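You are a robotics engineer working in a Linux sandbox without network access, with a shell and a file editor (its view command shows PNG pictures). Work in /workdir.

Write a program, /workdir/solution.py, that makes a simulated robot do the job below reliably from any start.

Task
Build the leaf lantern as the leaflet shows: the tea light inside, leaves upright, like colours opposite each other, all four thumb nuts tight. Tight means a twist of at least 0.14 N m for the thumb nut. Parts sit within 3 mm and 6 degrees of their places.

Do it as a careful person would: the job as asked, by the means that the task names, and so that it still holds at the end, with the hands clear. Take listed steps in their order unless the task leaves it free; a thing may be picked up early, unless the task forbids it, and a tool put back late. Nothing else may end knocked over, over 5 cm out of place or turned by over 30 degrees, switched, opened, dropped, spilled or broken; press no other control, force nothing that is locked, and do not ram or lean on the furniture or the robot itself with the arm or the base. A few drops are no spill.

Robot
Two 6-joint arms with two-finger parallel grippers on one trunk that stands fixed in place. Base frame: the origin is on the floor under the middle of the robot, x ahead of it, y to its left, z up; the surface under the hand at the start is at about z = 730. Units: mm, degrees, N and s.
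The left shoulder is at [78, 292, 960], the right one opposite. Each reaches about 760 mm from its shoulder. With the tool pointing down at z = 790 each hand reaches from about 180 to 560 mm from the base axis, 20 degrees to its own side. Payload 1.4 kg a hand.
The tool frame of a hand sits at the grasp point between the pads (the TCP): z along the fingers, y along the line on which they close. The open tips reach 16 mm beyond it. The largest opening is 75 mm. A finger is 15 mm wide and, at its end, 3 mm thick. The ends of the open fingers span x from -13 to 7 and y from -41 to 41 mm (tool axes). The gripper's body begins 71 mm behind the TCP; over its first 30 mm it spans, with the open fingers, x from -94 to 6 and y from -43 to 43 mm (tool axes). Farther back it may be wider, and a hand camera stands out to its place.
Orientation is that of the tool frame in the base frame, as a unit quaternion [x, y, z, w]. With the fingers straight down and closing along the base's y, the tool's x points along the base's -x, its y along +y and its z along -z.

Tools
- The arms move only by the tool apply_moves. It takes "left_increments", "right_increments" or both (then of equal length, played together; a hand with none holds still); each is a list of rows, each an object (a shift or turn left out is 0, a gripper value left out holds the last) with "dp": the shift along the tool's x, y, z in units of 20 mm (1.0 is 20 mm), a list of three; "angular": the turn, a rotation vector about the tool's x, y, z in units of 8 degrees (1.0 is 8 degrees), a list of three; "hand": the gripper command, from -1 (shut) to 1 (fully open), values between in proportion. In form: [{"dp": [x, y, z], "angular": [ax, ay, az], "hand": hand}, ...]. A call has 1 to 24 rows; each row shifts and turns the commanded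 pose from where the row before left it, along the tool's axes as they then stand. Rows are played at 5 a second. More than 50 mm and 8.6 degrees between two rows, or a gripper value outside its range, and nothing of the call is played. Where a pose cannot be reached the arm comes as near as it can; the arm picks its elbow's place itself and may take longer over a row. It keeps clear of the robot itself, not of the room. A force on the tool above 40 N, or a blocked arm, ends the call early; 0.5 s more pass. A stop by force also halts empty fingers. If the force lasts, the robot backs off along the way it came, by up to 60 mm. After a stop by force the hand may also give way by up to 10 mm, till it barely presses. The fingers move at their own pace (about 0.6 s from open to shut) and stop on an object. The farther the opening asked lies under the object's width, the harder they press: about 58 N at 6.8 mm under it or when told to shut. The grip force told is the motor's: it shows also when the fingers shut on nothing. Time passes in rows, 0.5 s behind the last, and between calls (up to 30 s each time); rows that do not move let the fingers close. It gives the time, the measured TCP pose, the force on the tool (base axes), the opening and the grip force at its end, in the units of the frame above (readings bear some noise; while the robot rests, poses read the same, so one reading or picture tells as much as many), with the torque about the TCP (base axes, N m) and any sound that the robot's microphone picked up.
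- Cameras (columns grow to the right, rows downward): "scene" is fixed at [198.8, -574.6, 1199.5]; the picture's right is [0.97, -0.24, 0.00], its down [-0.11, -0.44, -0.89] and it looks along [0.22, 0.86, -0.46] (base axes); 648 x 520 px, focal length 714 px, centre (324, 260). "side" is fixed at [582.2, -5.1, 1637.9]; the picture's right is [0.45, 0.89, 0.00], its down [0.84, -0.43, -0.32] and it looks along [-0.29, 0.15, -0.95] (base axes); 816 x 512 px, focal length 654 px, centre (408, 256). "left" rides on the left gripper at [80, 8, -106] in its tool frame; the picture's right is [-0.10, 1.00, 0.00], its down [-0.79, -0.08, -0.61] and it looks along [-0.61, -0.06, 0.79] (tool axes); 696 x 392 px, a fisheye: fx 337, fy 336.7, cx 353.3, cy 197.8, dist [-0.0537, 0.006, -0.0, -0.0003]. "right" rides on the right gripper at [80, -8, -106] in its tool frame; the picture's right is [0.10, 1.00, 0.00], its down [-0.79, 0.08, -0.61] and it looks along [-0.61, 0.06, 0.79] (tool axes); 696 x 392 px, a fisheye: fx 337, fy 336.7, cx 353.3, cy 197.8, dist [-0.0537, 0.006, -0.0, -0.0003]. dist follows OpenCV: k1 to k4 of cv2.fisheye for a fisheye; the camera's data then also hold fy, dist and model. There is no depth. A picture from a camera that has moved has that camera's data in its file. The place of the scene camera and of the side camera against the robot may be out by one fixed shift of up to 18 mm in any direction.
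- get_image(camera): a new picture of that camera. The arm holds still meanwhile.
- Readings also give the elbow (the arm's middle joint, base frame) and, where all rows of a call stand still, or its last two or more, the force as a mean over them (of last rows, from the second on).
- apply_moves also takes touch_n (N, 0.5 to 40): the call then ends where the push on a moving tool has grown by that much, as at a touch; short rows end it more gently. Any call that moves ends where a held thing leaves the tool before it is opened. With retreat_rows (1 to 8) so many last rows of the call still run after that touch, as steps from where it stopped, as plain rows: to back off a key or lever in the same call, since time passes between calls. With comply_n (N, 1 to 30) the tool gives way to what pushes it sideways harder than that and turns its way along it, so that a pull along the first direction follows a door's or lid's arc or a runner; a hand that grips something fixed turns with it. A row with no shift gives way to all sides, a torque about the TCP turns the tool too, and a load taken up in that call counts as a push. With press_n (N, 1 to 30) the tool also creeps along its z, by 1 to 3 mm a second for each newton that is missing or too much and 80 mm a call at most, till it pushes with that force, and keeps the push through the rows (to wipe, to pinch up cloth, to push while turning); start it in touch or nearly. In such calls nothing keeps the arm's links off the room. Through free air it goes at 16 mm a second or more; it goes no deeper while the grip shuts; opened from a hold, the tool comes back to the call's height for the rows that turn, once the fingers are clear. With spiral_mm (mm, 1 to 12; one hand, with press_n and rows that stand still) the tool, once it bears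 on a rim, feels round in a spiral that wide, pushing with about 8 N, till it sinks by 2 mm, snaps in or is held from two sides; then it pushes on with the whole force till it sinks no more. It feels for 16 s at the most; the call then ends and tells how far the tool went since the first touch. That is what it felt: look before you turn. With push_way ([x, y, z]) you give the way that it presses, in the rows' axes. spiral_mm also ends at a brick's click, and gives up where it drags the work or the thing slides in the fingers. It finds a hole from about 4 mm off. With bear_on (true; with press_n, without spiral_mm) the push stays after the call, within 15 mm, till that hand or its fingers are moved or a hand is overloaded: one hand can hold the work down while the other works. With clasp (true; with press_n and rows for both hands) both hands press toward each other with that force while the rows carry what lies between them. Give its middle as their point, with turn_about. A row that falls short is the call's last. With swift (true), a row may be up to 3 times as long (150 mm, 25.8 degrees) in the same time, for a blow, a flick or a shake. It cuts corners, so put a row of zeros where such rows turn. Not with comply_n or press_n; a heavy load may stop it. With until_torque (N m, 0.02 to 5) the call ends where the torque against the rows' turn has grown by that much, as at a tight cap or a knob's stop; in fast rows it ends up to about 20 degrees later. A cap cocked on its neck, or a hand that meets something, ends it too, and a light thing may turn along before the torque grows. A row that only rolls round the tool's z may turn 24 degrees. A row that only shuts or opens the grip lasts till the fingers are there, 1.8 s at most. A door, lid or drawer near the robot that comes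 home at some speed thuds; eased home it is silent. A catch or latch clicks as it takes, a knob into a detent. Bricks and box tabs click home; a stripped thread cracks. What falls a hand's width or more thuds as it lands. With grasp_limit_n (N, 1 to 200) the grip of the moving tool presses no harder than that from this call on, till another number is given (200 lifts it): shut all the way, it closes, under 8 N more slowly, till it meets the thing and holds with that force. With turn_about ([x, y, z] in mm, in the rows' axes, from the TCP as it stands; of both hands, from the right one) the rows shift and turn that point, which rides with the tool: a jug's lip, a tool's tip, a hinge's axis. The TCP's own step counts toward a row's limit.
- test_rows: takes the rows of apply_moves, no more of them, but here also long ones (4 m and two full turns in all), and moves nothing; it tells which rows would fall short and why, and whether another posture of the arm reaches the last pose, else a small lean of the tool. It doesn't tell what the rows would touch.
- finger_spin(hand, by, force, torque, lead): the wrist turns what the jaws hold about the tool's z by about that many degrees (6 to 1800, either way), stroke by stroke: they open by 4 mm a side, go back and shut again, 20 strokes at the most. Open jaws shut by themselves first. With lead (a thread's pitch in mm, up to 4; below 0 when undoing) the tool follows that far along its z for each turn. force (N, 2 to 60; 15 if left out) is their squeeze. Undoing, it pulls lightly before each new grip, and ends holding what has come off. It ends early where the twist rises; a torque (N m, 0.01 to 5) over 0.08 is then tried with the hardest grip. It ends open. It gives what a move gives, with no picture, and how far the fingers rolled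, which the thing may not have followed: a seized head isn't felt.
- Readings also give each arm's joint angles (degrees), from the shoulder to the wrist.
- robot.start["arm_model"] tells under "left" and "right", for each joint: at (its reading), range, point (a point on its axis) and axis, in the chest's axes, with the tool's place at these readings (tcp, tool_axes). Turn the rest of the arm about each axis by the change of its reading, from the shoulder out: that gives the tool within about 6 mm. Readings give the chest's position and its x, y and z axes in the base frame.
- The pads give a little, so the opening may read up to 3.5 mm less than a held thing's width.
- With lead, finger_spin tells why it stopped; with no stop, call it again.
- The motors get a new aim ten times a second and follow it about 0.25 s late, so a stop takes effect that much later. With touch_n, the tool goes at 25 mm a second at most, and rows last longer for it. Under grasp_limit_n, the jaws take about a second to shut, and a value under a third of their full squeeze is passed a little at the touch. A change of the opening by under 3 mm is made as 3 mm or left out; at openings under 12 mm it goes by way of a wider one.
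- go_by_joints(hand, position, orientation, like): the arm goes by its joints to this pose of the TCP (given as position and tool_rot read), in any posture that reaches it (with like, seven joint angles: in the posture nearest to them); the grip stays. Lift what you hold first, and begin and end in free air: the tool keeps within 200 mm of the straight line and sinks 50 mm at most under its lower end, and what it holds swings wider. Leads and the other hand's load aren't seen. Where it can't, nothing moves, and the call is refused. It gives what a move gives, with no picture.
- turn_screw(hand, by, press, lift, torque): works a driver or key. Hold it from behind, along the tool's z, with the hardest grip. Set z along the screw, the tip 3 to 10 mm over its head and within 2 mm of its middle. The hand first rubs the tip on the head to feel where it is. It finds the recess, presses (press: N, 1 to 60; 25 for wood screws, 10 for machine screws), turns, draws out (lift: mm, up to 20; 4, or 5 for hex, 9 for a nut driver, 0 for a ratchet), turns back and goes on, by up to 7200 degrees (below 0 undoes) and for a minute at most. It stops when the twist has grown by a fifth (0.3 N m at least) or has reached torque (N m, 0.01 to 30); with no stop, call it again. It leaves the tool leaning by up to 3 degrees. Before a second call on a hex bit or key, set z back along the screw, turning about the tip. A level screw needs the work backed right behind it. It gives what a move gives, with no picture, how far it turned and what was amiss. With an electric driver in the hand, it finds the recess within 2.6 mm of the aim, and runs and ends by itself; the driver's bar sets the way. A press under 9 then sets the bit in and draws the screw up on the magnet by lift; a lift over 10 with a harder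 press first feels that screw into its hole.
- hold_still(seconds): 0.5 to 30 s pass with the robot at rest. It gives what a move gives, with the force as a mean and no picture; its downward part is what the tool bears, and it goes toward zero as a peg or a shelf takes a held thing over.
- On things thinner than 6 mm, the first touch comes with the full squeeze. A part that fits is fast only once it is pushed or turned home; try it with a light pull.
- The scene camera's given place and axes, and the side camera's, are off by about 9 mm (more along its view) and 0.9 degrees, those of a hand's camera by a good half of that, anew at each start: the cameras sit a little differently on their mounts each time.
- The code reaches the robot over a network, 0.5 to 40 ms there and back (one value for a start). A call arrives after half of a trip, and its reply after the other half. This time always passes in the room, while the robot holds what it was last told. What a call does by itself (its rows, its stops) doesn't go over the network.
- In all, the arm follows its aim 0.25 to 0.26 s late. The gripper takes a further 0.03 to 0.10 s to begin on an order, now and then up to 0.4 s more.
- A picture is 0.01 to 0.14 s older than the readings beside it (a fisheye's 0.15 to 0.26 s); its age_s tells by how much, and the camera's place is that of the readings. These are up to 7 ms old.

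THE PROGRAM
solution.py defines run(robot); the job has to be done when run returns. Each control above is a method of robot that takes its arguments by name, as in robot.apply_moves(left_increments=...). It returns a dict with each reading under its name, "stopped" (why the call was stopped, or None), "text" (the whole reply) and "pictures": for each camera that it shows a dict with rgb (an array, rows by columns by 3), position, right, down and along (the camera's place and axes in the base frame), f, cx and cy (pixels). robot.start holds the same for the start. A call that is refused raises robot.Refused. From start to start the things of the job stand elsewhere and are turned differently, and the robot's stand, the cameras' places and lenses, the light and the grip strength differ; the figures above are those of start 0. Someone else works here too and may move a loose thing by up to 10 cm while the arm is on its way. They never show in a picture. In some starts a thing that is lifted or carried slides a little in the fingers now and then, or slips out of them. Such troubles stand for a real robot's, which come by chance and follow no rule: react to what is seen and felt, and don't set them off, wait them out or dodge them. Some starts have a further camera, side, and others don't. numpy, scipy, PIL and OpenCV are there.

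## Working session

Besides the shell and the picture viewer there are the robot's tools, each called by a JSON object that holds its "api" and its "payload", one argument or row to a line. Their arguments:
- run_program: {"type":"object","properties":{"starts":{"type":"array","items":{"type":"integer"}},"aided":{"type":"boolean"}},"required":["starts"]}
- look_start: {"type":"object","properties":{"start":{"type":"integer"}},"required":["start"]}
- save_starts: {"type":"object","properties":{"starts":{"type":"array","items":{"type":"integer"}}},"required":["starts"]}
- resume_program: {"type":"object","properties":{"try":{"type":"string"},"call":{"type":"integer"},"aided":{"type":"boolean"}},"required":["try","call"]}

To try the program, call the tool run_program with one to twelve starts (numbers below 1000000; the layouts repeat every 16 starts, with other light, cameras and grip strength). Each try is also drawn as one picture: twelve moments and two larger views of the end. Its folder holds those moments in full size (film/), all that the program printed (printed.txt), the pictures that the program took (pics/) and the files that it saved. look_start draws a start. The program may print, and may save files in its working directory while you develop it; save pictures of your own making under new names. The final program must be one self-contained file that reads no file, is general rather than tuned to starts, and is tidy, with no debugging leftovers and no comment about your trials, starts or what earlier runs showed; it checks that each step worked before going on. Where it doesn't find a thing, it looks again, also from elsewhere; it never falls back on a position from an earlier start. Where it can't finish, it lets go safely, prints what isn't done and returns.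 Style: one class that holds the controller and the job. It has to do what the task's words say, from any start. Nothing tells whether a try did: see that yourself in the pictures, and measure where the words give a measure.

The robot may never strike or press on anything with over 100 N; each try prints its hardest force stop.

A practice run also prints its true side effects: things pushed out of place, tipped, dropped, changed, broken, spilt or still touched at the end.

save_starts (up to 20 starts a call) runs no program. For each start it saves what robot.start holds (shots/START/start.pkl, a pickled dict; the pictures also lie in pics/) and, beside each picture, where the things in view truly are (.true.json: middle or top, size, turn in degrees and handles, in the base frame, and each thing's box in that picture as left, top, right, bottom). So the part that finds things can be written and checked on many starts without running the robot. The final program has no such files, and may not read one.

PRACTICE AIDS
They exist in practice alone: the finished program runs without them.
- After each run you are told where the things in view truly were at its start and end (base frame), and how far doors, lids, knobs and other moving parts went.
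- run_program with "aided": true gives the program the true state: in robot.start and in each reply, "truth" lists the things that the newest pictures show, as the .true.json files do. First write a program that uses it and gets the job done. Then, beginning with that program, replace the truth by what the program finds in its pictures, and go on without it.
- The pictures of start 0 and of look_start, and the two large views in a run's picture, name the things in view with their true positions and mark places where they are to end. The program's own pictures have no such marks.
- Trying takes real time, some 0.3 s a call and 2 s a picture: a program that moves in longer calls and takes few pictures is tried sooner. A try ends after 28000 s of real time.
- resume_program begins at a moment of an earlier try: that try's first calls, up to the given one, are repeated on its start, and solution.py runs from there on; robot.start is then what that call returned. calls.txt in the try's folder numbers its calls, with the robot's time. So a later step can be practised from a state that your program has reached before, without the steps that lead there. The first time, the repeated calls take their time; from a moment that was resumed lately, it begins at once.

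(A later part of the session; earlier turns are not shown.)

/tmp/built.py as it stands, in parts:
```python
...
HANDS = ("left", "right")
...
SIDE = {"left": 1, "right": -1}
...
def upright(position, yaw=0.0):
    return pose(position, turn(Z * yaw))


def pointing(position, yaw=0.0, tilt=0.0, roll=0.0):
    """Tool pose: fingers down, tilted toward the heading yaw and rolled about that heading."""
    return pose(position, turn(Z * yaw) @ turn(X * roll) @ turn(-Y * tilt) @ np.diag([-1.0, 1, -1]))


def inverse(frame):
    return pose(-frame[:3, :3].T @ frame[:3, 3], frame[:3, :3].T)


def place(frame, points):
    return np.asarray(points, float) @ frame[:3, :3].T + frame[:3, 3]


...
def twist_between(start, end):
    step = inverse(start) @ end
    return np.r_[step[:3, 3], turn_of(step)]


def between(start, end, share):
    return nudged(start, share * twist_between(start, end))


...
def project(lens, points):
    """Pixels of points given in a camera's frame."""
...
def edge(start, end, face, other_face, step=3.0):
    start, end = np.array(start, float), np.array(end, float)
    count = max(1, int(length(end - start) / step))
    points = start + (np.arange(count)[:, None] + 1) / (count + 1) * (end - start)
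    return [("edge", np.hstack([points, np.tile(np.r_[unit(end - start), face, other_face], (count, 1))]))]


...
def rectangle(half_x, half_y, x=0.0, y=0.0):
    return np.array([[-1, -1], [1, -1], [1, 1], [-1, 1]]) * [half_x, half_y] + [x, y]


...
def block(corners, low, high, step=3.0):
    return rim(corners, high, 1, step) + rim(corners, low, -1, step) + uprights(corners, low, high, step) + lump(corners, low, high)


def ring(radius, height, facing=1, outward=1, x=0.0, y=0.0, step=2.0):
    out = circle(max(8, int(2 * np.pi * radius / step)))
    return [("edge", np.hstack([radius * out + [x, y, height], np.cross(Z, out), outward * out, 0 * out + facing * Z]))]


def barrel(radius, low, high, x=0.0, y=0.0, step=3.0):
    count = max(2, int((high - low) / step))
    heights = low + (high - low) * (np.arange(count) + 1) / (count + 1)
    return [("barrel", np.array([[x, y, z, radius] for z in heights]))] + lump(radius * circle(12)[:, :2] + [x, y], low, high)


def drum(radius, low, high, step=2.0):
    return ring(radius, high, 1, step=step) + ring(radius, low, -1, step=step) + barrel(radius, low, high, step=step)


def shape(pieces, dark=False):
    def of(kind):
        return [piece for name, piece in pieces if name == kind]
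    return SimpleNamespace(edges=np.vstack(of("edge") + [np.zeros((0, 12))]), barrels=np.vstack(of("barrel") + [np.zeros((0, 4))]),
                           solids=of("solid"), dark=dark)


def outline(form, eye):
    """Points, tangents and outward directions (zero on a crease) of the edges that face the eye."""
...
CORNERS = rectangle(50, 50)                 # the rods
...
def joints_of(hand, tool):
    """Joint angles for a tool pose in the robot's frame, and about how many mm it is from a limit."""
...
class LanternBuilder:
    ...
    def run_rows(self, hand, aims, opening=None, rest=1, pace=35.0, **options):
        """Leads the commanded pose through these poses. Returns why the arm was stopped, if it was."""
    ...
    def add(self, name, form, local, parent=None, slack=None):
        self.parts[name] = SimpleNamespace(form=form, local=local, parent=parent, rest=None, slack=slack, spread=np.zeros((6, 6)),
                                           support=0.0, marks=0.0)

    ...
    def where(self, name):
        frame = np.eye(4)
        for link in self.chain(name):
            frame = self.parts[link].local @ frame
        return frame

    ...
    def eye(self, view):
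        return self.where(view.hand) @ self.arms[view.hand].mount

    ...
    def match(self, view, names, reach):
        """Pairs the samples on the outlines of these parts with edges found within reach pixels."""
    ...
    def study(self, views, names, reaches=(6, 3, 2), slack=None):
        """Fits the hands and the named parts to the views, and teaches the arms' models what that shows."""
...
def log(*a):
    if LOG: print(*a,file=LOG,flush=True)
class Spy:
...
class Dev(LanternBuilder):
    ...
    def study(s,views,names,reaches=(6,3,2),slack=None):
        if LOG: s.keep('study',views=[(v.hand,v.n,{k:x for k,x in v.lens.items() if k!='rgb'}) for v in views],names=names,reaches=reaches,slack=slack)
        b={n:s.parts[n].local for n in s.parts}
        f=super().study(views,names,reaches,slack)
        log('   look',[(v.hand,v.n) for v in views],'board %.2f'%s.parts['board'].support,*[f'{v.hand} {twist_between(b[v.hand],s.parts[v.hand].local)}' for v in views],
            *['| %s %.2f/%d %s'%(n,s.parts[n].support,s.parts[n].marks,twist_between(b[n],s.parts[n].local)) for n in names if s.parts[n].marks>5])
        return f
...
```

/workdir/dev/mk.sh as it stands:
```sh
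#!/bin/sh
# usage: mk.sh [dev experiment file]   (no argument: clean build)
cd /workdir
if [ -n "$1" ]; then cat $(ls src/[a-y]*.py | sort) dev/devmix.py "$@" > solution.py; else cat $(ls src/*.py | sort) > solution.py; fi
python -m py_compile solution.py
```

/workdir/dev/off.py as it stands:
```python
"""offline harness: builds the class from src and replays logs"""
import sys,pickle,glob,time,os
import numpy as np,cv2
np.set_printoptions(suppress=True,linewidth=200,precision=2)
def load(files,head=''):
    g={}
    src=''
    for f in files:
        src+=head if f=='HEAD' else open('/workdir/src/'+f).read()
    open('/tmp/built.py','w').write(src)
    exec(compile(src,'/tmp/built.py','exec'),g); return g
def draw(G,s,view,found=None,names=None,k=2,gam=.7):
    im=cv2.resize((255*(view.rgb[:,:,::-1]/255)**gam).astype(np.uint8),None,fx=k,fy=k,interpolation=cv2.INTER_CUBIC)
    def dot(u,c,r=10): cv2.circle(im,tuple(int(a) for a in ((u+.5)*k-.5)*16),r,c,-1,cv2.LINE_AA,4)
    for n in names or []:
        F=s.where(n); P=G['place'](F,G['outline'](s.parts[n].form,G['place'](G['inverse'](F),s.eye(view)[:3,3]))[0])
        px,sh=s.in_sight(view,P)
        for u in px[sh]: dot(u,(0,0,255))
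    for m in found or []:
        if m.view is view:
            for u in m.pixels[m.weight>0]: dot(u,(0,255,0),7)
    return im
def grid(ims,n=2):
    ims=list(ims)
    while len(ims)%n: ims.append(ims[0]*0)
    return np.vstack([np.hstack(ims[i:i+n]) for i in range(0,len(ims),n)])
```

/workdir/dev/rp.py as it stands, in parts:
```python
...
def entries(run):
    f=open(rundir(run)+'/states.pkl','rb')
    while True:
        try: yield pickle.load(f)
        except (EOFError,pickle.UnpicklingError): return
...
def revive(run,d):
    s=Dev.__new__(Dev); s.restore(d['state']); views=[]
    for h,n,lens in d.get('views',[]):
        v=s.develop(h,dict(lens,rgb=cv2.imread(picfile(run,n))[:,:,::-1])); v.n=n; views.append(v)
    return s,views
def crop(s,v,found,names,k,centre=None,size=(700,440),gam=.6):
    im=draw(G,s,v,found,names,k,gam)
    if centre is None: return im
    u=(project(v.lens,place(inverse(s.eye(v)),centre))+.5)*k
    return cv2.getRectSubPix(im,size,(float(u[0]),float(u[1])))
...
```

View /workdir/v/roof.png

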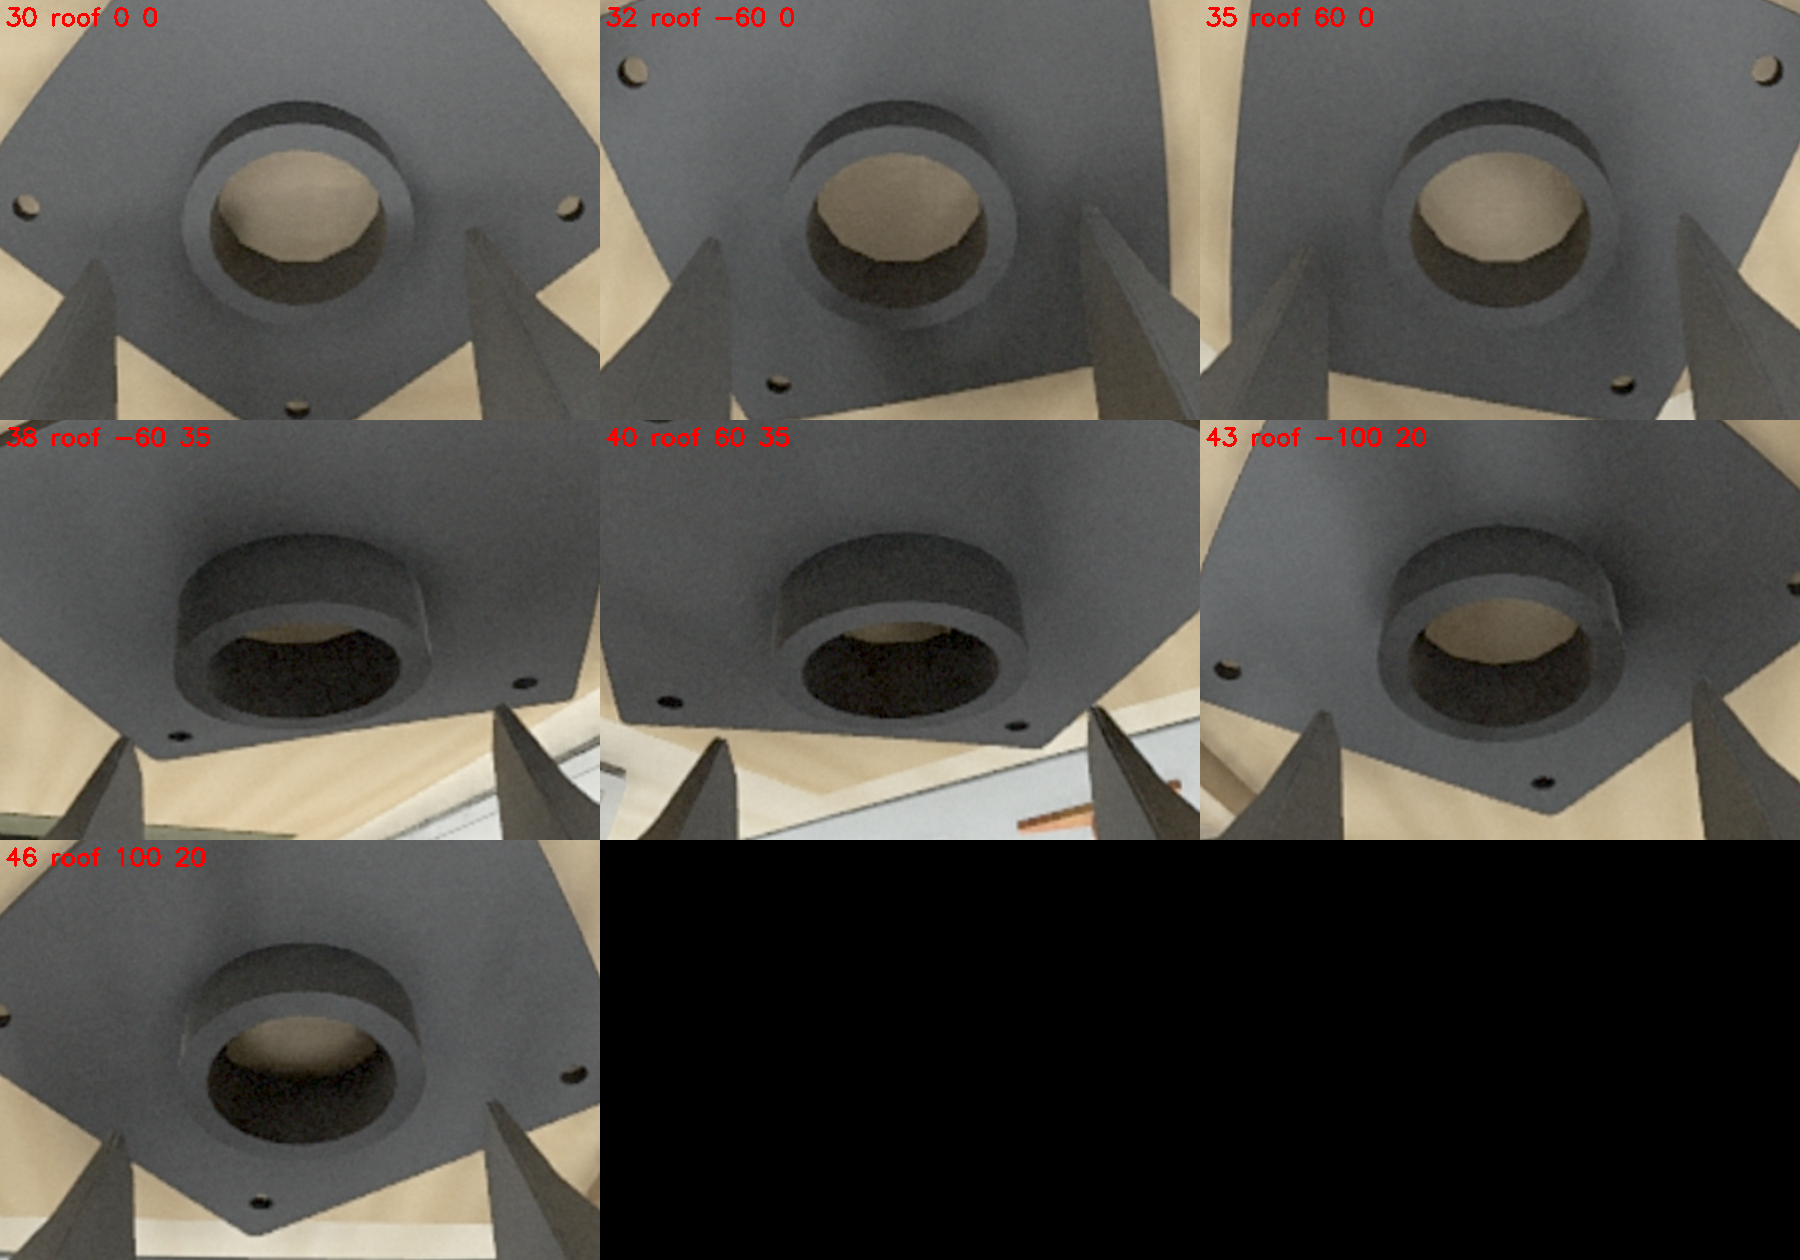

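View /workdir/v/nut.png

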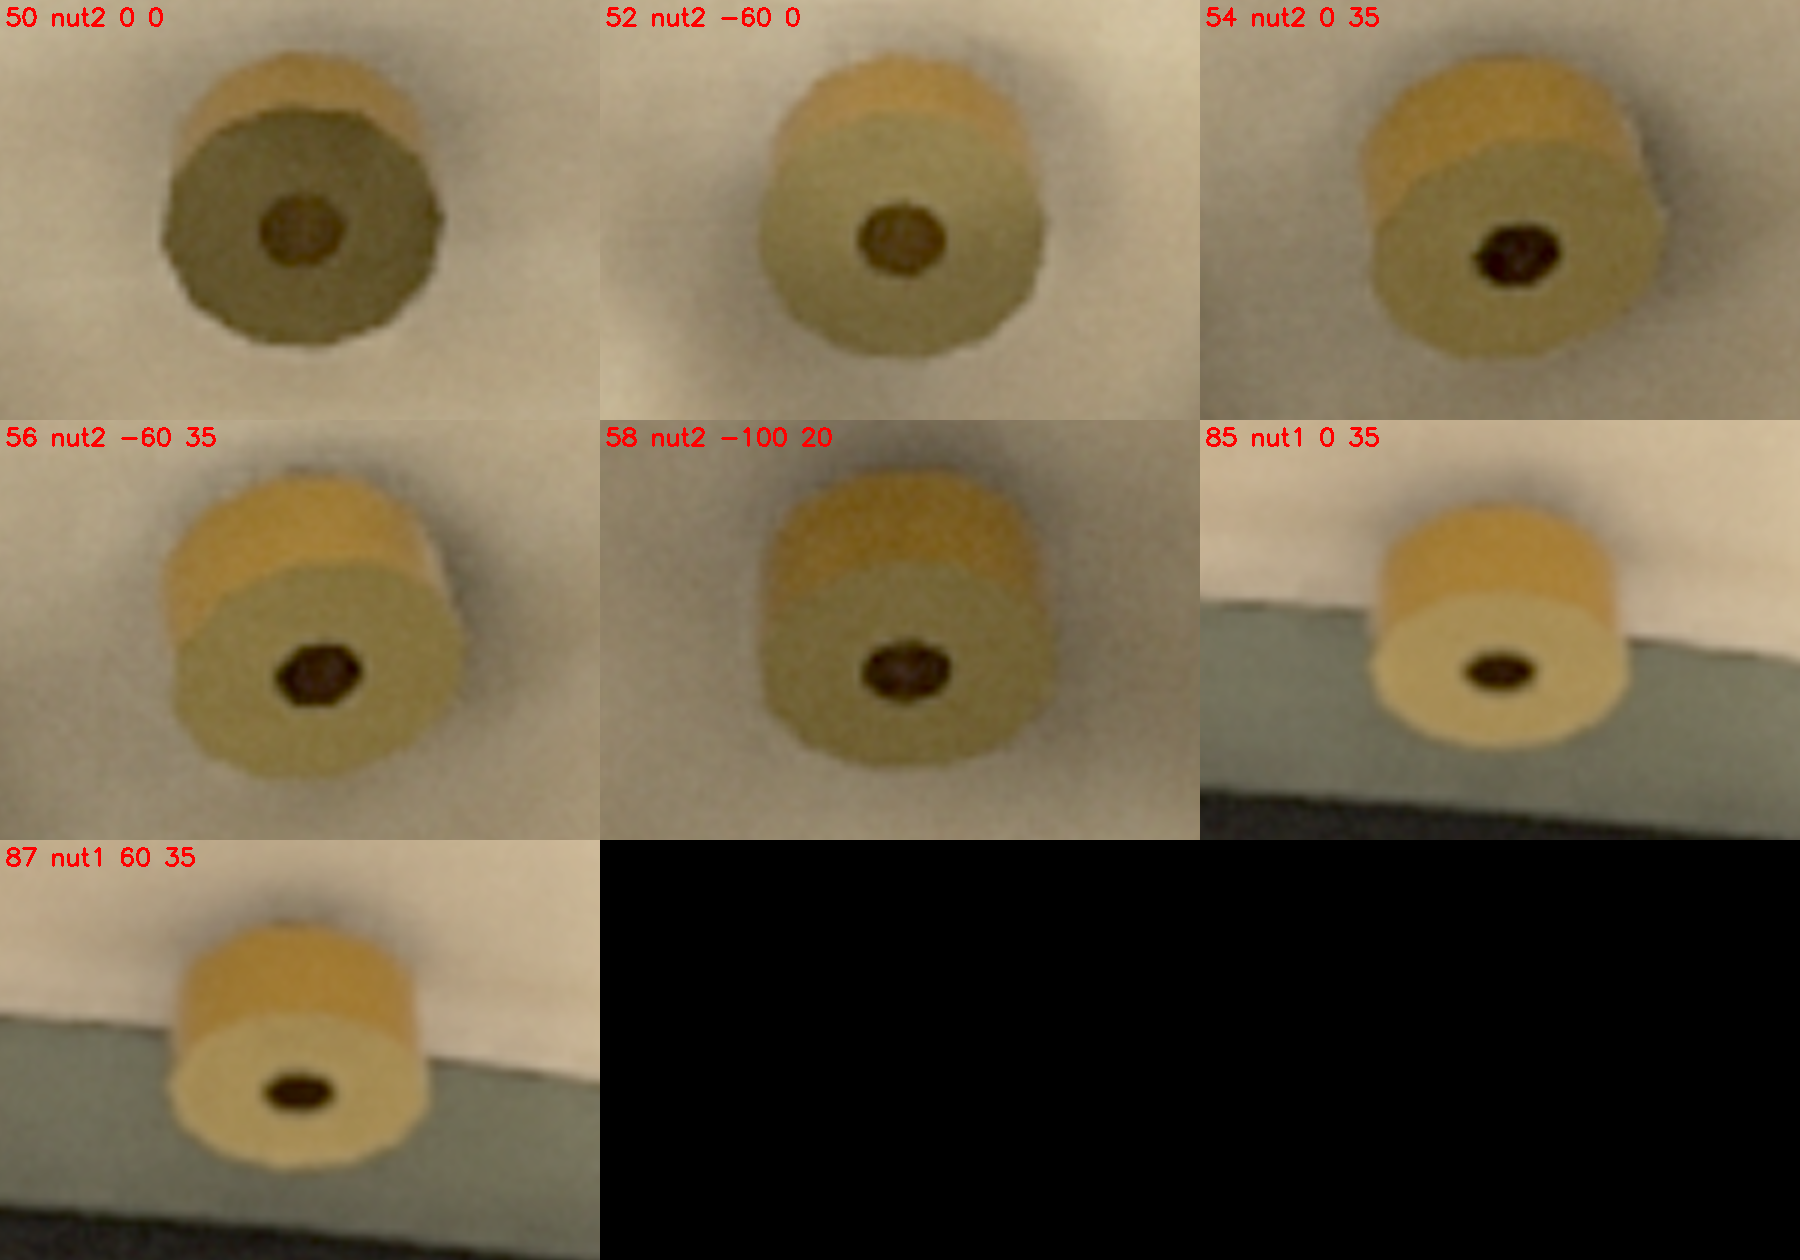

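View /workdir/v/dome.png

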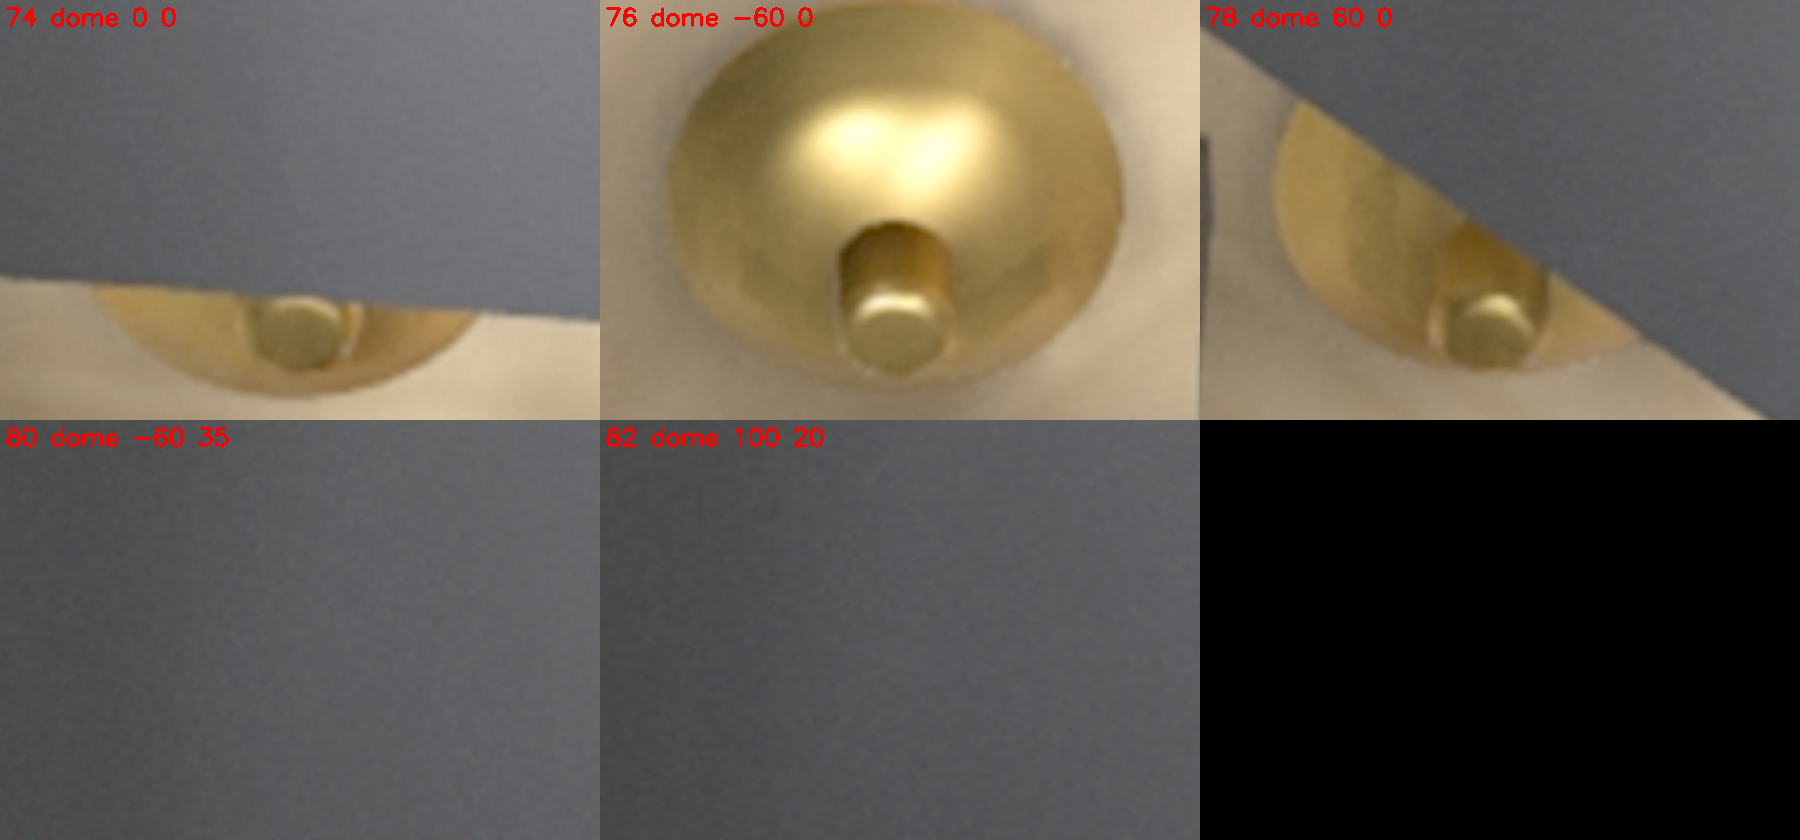

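```bash
cd /workdir; sed -n '/^dome/,$p' runs/009_start14/log.txt | cut -c1-330; cd dev; python rp.py 009 ../v/a.png 74 76 78 80 82 69; python - <<'E'
import cv2,numpy as np
a=cv2.imread('/workdir/shots/14/pics/000_scene.png'); b=cv2.imread('/workdir/shots/14/pics/000_side.png')
im=np.zeros((520,648+816,3),np.uint8); im[:,:648]=a; im[:512,648:]=b
cv2.imwrite('/workdir/v/b.png',(255*(im/255.)**.7).astype(np.uint8))
E
```

```text
dome [-128. -286.    0.]
  #73 apply_moves right 11 {} t 134.8 w 75.0 F [0.0, 0.2, 0.6] T [0.02, 0.01, -0.02]  
   look [('right', 74)] board 0.76 right [-2.43  0.34  0.21 -0.22 -0.16  0.13] | base 0.79/188 [ 0.43  0.21  0.   -0.    0.   -0.14]
VIEW dome 0 0 74
  #75 apply_moves right 9 {} t 137.0 w 75.0 F [0.9, -0.4, -0.6] T [0.02, 0.02, 0.02]  {'right hand out of reach, approached as far as the arm can': "row 8 (row 8: the arm would meet the robot's body; short by 1.0 mm and 5.0 degrees)"}
   look [('right', 76)] board 1.00 right [ 1.32 -0.18 -0.56 -0.02  0.03 -0.26]
VIEW dome -60 0 76
  #77 apply_moves right 21 {} t 140.8 w 75.0 F [-0.6, -0.4, 0.0] T [0.01, -0.01, -0.04]  {'right hand out of reach, approached as far as the arm can': "row 16 (row 16: the arm would meet the robot's body; short by 2.0 mm and 4.0 degrees)"}
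   look [('right', 78)] board 0.76 right [ 0.28 -0.38 -0.02  0.01  0.02  0.1 ]
VIEW dome 60 0 78
  #79 apply_moves right 21 {} t 142.4 w 75.0 F [0.8, 0.1, -0.2] T [0.03, 0.03, 0.01]  {'right hand out of reach, approached as far as the arm can': "row 5 (row 5: the arm would meet the robot's body; short by 2.0 mm and 5.0 degrees)"}
   look [('right', 80)] board 0.42 right [-0.36  0.06 -0.24 -0.08 -0.1   0.12] | base 0.97/21 [-0.63  0.04 -0.   -0.   -0.    0.42]
VIEW dome -60 35 80
  #81 apply_moves right 15 {} t 143.5 w 75.0 F [0.7, -0.2, -0.1] T [0.0, -0.01, -0.03]  {'right hand out of reach, approached as far as the arm can': "row 2 (row 2: the arm would meet the robot's body; short by 3.0 mm and 6.0 degrees)"}
   look [('right', 82)] board 0.38 right [-0.28  0.22 -0.19 -0.08 -0.08  0.04] | base 1.00/12 [ 0.09 -0.11 -0.   -0.   -0.   -0.02]
VIEW dome 100 20 82
  #83 apply_moves right 11 {} t 146.3 w 75.0 F [-0.4, 0.4, -0.6] T [-0.03, -0.05, 0.01]  
nut1 [-49.   8.   0.]
  #84 apply_moves right 24 {} t 151.6 w 75.0 F [-0.5, -2.0, 0.1] T [0.02, -0.04, 0.02]  {'right hand out of reach, approached as far as the arm can': "row 23 (row 23: the arm would meet the robot's body; short by 9.0 mm and 0.0 degrees)"}
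   look [('right', 85)] board 0.85 right [-0.04 -0.4  -1.13 -0.13  0.1   0.05] | base 0.90/289 [ 0.64  0.25  0.    0.   -0.   -0.35]
VIEW nut1 0 35 85
  #86 apply_moves right 10 {} t 152.4 w 75.0 F [0.2, 1.6, 0.6] T [0.01, 0.0, -0.01]  {'right hand out of reach, approached as far as the arm can': "row 1 (row 1: the arm would meet the robot's body; short by 7.0 mm and 6.0 degrees)"}
   look [('right', 87)] board 0.87 right [ 0.33  0.15  0.34 -0.03  0.06 -0.04] | base 0.90/289 [ 0.08 -0.08  0.    0.   -0.   -0.03]
VIEW nut1 60 35 87
  #88 apply_moves right 24 {} t 158.0 w 75.0 F [2.5, -0.3, 0.7] T [-0.02, 0.0, 0.01]  
  #89 apply_moves right 5 {} t 159.5 w 75.0 F [0.9, -0.3, 0.1] T [-0.03, -0.01, -0.03]  
```

View /workdir/v/a.png

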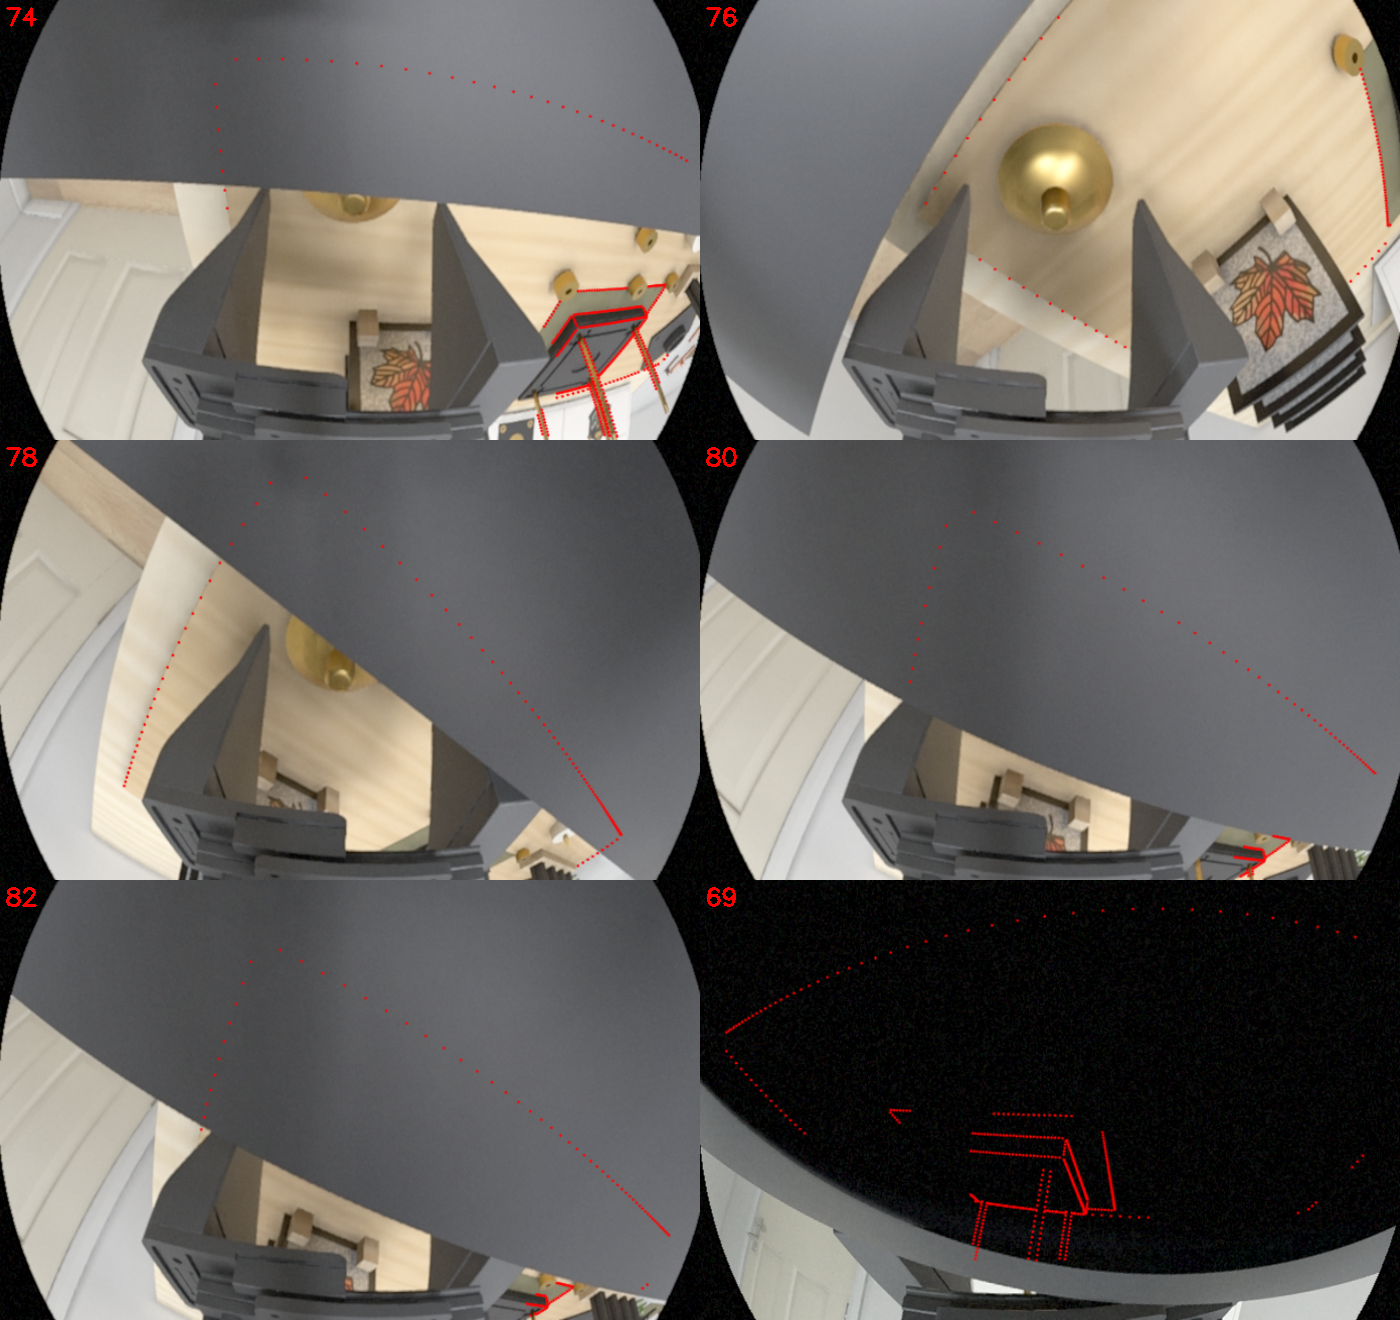

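View /workdir/v/b.png

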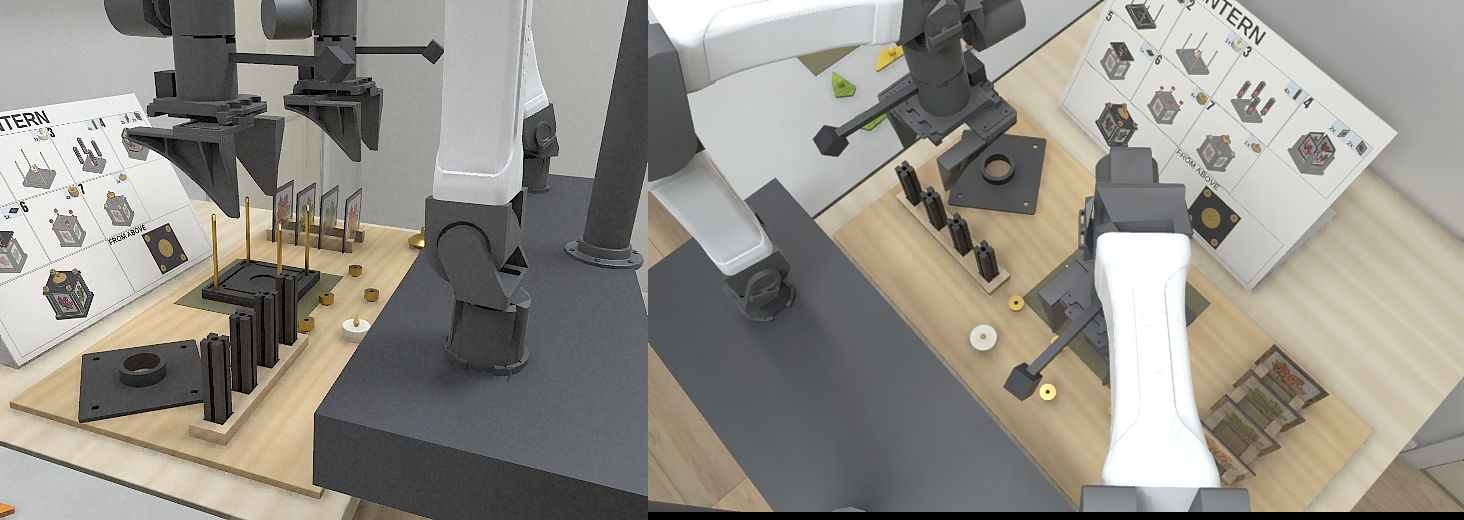

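```bash
cd /workdir/dev; cat > tune.py <<'E'
from rp import *
def load(run,ns):
    E={}
    for d in entries(run):
        for v in d.get('views',[]): E[v[1]]=d
    out=[]
    for n in ns:
        d=E[n]; s,views=revive(run,d); s.study(views,d['names'],d['reaches'],d['slack']); out.append((s,[v for v in views if v.n==n][0]))
    return out
def tune(SV,name,make,p0,framefn,reaches=(8,5,3,2,2),prior=3.):
    """make(p)->shape ; framefn(s,p)->pose"""
    p=np.array(p0,float)
    for reach in reaches:
        N=np.eye(len(p))/prior**2; g=N@(p-p0); tot=0; good=0
        for s,v in SV:
            def setp(q): 
                s.add(name,make(q),framefn(s,q))
            def pts(q):
                setp(q); F=s.where(name); return place(F,outline(s.parts[name].form,place(inverse(F),s.eye(v)[:3,3]))[0])
            P=pts(p); D=[]
            for k in range(len(p)):
                Q=pts(p+1e-5*np.eye(len(p))[k]); D.append((Q-P)/1e-5 if Q.shape==P.shape else P*0)
            setp(p); m=s.match(v,[name],reach)
            if m is None: continue
            W=place(s.where(name),m.local); idx=cKDTree(P).query(W)[1]
            pr=lambda W: ((project(v.lens,place(inverse(s.eye(v)),W))-m.pixels)*m.across).sum(1)
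            e=pr(W); J=np.stack([(pr(W+1e-3*d[idx])-e)/1e-3 for d in D],1); tol=max(.5,reach/4)
            w=m.weight/(1+(e/tol)**2)**1.5/(1.5*tol)**2; N+=J.T@(J*w[:,None]); g+=J.T@(w*e); tot+=len(e); good+=((abs(e)<1)&(m.weight>0)).sum()
        p=p-np.linalg.solve(N,g)
    print(name,p,'+-',np.sqrt(np.diag(np.linalg.inv(N))),good,tot); return p
def show(SV,name,k,h=10,size=(600,420),n=3,out='../v/a.png',names=None):
    ims=[]
    for s,v in SV:
        im=crop(s,v,None,names or [name],k,place(s.where(name),[0,0,h]) if h is not None else None,size,.6); cv2.putText(im,f'{v.n}',(5,25),0,.8,(0,0,255),2); ims.append(im)
    cv2.imwrite(out,grid(ims,n))
E
python - <<'E'
from tune import *
SV=load('009',[74,76,78,80,82])
p=tune(SV,'platform',lambda p: shape(edge([p[0],p[2],p[1]],[p[0],400,p[1]],X,Z,2)+edge([0,p[2],p[1]],[p[0],p[2],p[1]],-Y,Z,2)),[165,840,-400],lambda s,p: s.arms['right'].stand,(60,40,30,20,12,8,5,3,2),30)
show(SV,'platform',1,None,n=2)
SV=load('009',[30,32,35,38,40,43,46])
def roof(p): return shape(block(rectangle(p[3],p[3]),0,p[4])+ring(p[5],p[6])+ring(p[7],p[6],outward=-1)+barrel(p[5],p[4],p[6])+ring(p[5],p[4])+sum([ring(p[8],p[4],outward=-1,x=x*p[9]/50,y=y*p[9]/50) for x,y in CORNERS],[]))
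p=tune(SV,'roof',roof,[72,270,-51,66,5,23,21,18,3.5,50],lambda s,p: upright([p[0],p[1],0],p[2]))
show(SV[:6],'roof',2,out='../v/roof.png')
SV=load('009',[50,52,54,56,58])
p=tune(SV,'nut2',lambda p: shape(drum(p[2],0,p[3])+ring(p[4],p[3],outward=-1)),[-105,-30,11,14,3.2],lambda s,p: upright([p[0],p[1],0]))
SV=load('008',[30,32,34])+load('009',[62,71])
p=tune(SV,'light',lambda p: shape(drum(p[2],0,p[3])),[-118,84,18.5,15],lambda s,p: upright([p[0],p[1],0]))
show(SV,'light',4,out='../v/light.png')
E
```

```text
platform [ 155.99  856.95 -400.  ] +- [ 0.03  0.05 30.  ] 273 631
roof [ 71.81 269.82 -50.7   66.03   5.63  22.49  20.32  19.16   3.87  50.05] +- [0.03 0.02 0.03 0.02 0.03 0.09 0.08 0.05 0.04 0.05] 1481 2480
nut2 [-104.59  -29.73   10.72   14.94    3.33] +- [0.06 0.06 0.04 0.1  0.07] 246 357
light [-117.97   83.81   18.15   16.13] +- [0.09 0.05 0.04 0.17] 280 481
```

View /workdir/v/a.png

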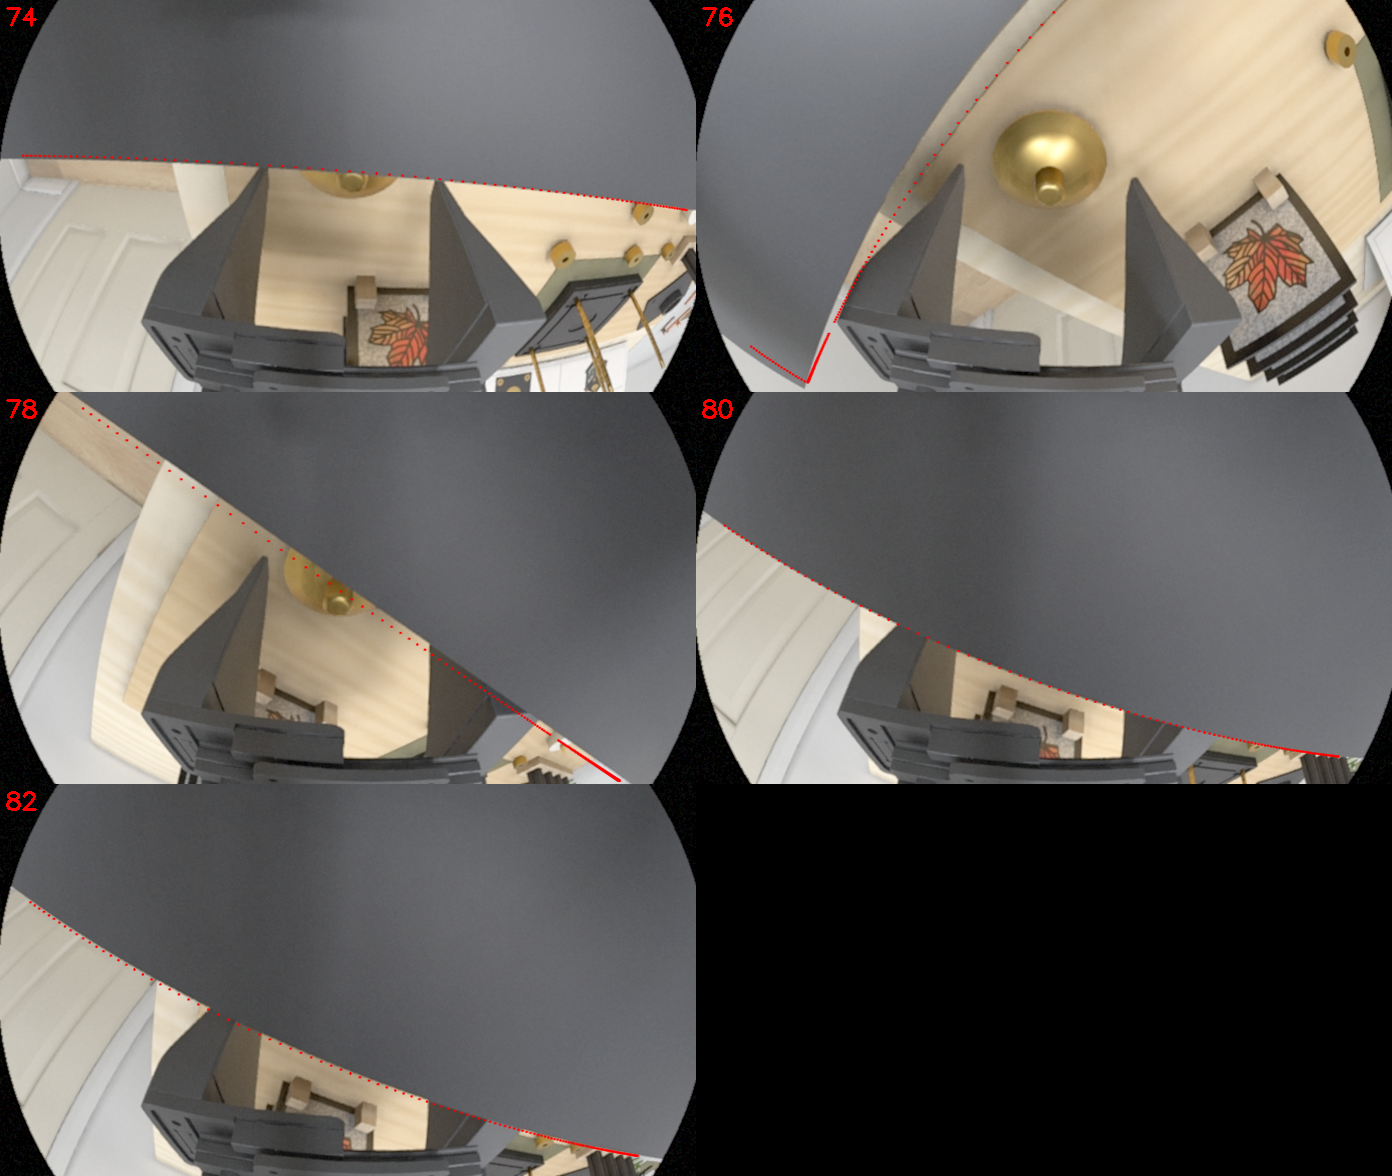

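```bash
cd /workdir; grep -A3 -E "^  #(66|68) " runs/009_start14/log.txt | cut -c1-300; cat > dev/x5.py <<'E'

def run(robot):
    s=Dev(Spy(robot)); rng=np.random.default_rng(0); out=[]
    for h in HANDS: s.run_rows(h,[pointing([350,SIDE[h]*200,900])],75)
    for i in range(150):
        h=HANDS[i%2]; sg=SIDE[h]; A=s.arms[h].aim
        y=rng.uniform(-110,110); t=rng.uniform(-15,45); py=sg*rng.uniform(-60,380); z=rng.choice([755,770,800,850])
        B=pointing([350,py,z],y,t); C=pointing([160,py,z],y,t)
        if joints_of(h,B)[1]<5: continue
        steps=[between(A,B,.5),B]+[between(B,C,(k+1)/19) for k in range(19)]
        tw=[twist_between(a,b) for a,b in zip([A]+steps,steps)]
        rows=[{"dp": (w[:3] / 20).round(6).tolist(), "angular": (w[3:] / 8).round(6).tolist()} for w in tw]
        try: r=robot.test_rows(**{h+'_increments':rows})
        except robot.Refused as e: log('ref',e); continue
        out.append((h,y,t,py,z,steps,{k:v for k,v in r.items() if k!='pictures'}))
    pickle.dump(out,open('tr.pkl','wb')); print(out[0][-1])
E
sh dev/mk.sh dev/xlib.py dev/x5.py
```

```text
  #66 apply_moves left 11 {} t 124.4 w 75.0 F [1.0, 0.6, 0.2] T [0.0, 0.04, 0.0]  {'left hand out of reach, approached as far as the arm can': "row 5 (row 5: the arm would meet the robot's body; short by 0.0 mm and 7.0 degrees)"}
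   look [('left', 67)] board 0.02 left [-0.72  0.22  0.16 -0.04 -0.03 -0.16] | base 0.12/182 [-0.2  -0.51 -0.    0.   -0.   -0.02]
VIEW light 0 35 67
  #68 apply_moves left 16 {} t 126.7 w 75.0 F [0.9, 0.0, -0.7] T [0.01, 0.01, 0.01]  {'left hand out of reach, approached as far as the arm can': "row 8 (row 8: the arm would meet the robot's body; short by 0.0 mm and 6.0 degrees)"}
   look [('left', 69)] board 0.01 left [-0.01  0.03  0.   -0.   -0.   -0.01] | base 0.01/169 [-0.01 -0.02 -0.    0.   -0.   -0.03]
VIEW light -60 35 69
  #70 apply_moves left 15 {} t 127.9 w 75.0 F [-0.4, -0.1, 1.3] T [0.0, 0.01, 0.02]  {'left hand out of reach, approached as far as the arm can': "row 3 (row 3: the arm would meet the robot's body; short by 1.0 mm and 4.0 degrees)"}
```

{"api": "run_program", "payload": {
  "starts": [11]
}}

```text
start 11: the program ran to its end; ended at 10 s after 128 calls; force stops 0; side effects: none; picture: runs/010_start11/film.png
truly, at the start (base frame, mm): battery tea light middle [338.0, -103.0, 755.0], turned -75.0 degrees; grooved post middle [450.0, 237.0, 789.0], turned -90.0 degrees; lantern pane middle [493.0, -313.0, 788.0], turned -90.0 degrees; grooved post middle [450.0, 182.0, 789.0], turned -90.0 degrees; lantern pane middle [583.0, -313.0, 788.0], turned -90.0 degrees; grooved post middle [450.0, 127.0, 789.0], turned -90.0 degrees; lantern pane middle [628.0, -313.0, 788.0], turned -90.0 degrees; grooved post middle [450.0, 72.0, 789.0], turned -90.0 degrees; lantern pane middle [538.0, -313.0, 788.0], turned -90.0 degrees; lantern roof middle [589.0, 133.0, 749.0], turned 79.0 degrees; lantern dome middle [368.0, -420.0, 757.0], turned 42.0 degrees; thumb nut middle [535.0, 22.0, 747.0], turned 38.0 degrees; thumb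 nut middle [446.0, -28.0, 746.0], turned 57.0 degrees; thumb nut middle [491.0, -189.0, 746.0], turned 121.0 degrees; thumb nut middle [437.0, -128.0, 746.0], turned -28.0 degrees; leaf pane middle [496.0, 408.0, 739.0], turned 0.0 degrees
truly, at the end (base frame, mm): battery tea light middle [338.0, -103.0, 755.0], turned -75.0 degrees; grooved post middle [450.0, 237.0, 789.0], turned -90.0 degrees; lantern pane middle [493.0, -313.0, 788.0], turned -90.0 degrees; grooved post middle [450.0, 182.0, 789.0], turned -90.0 degrees; lantern pane middle [583.0, -313.0, 788.0], turned -90.0 degrees; grooved post middle [450.0, 127.0, 789.0], turned -90.0 degrees; lantern pane middle [628.0, -313.0, 788.0], turned -90.0 degrees; grooved post middle [450.0, 72.0, 789.0], turned -90.0 degrees; lantern pane middle [538.0, -313.0, 788.0], turned -90.0 degrees; lantern roof middle [589.0, 133.0, 749.0], turned 79.0 degrees; lantern dome middle [368.0, -420.0, 757.0], turned 42.0 degrees; thumb nut middle [535.0, 22.0, 747.0], turned 38.0 degrees; thumb nut middle [446.0, -28.0, 746.0], turned 57.0 degrees; thumb nut middle [491.0, -189.0, 746.0], turned 121.0 degrees; thumb nut middle [437.0, -128.0, 746.0], turned -28.0 degrees; lantern work board middle [500.0, -78.0, 745.0], turned -90.0 degrees
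{'stopped': None, 'text': "left hand would fall short: row 14, 15, 16, 17, 18, 19, 20, 21 (row 14: the arm would meet the robot's body; short by 11.0 mm and 0.0 degrees; no clear posture reaches the last pose from here)", 'left hand would fall short': "row 14, 15, 16, 17, 18, 19, 20, 21 (row 14: the arm would meet the robot's body; short by 11.0 mm and 0.0 degrees; no clear posture reaches the last pose from here)"}
```

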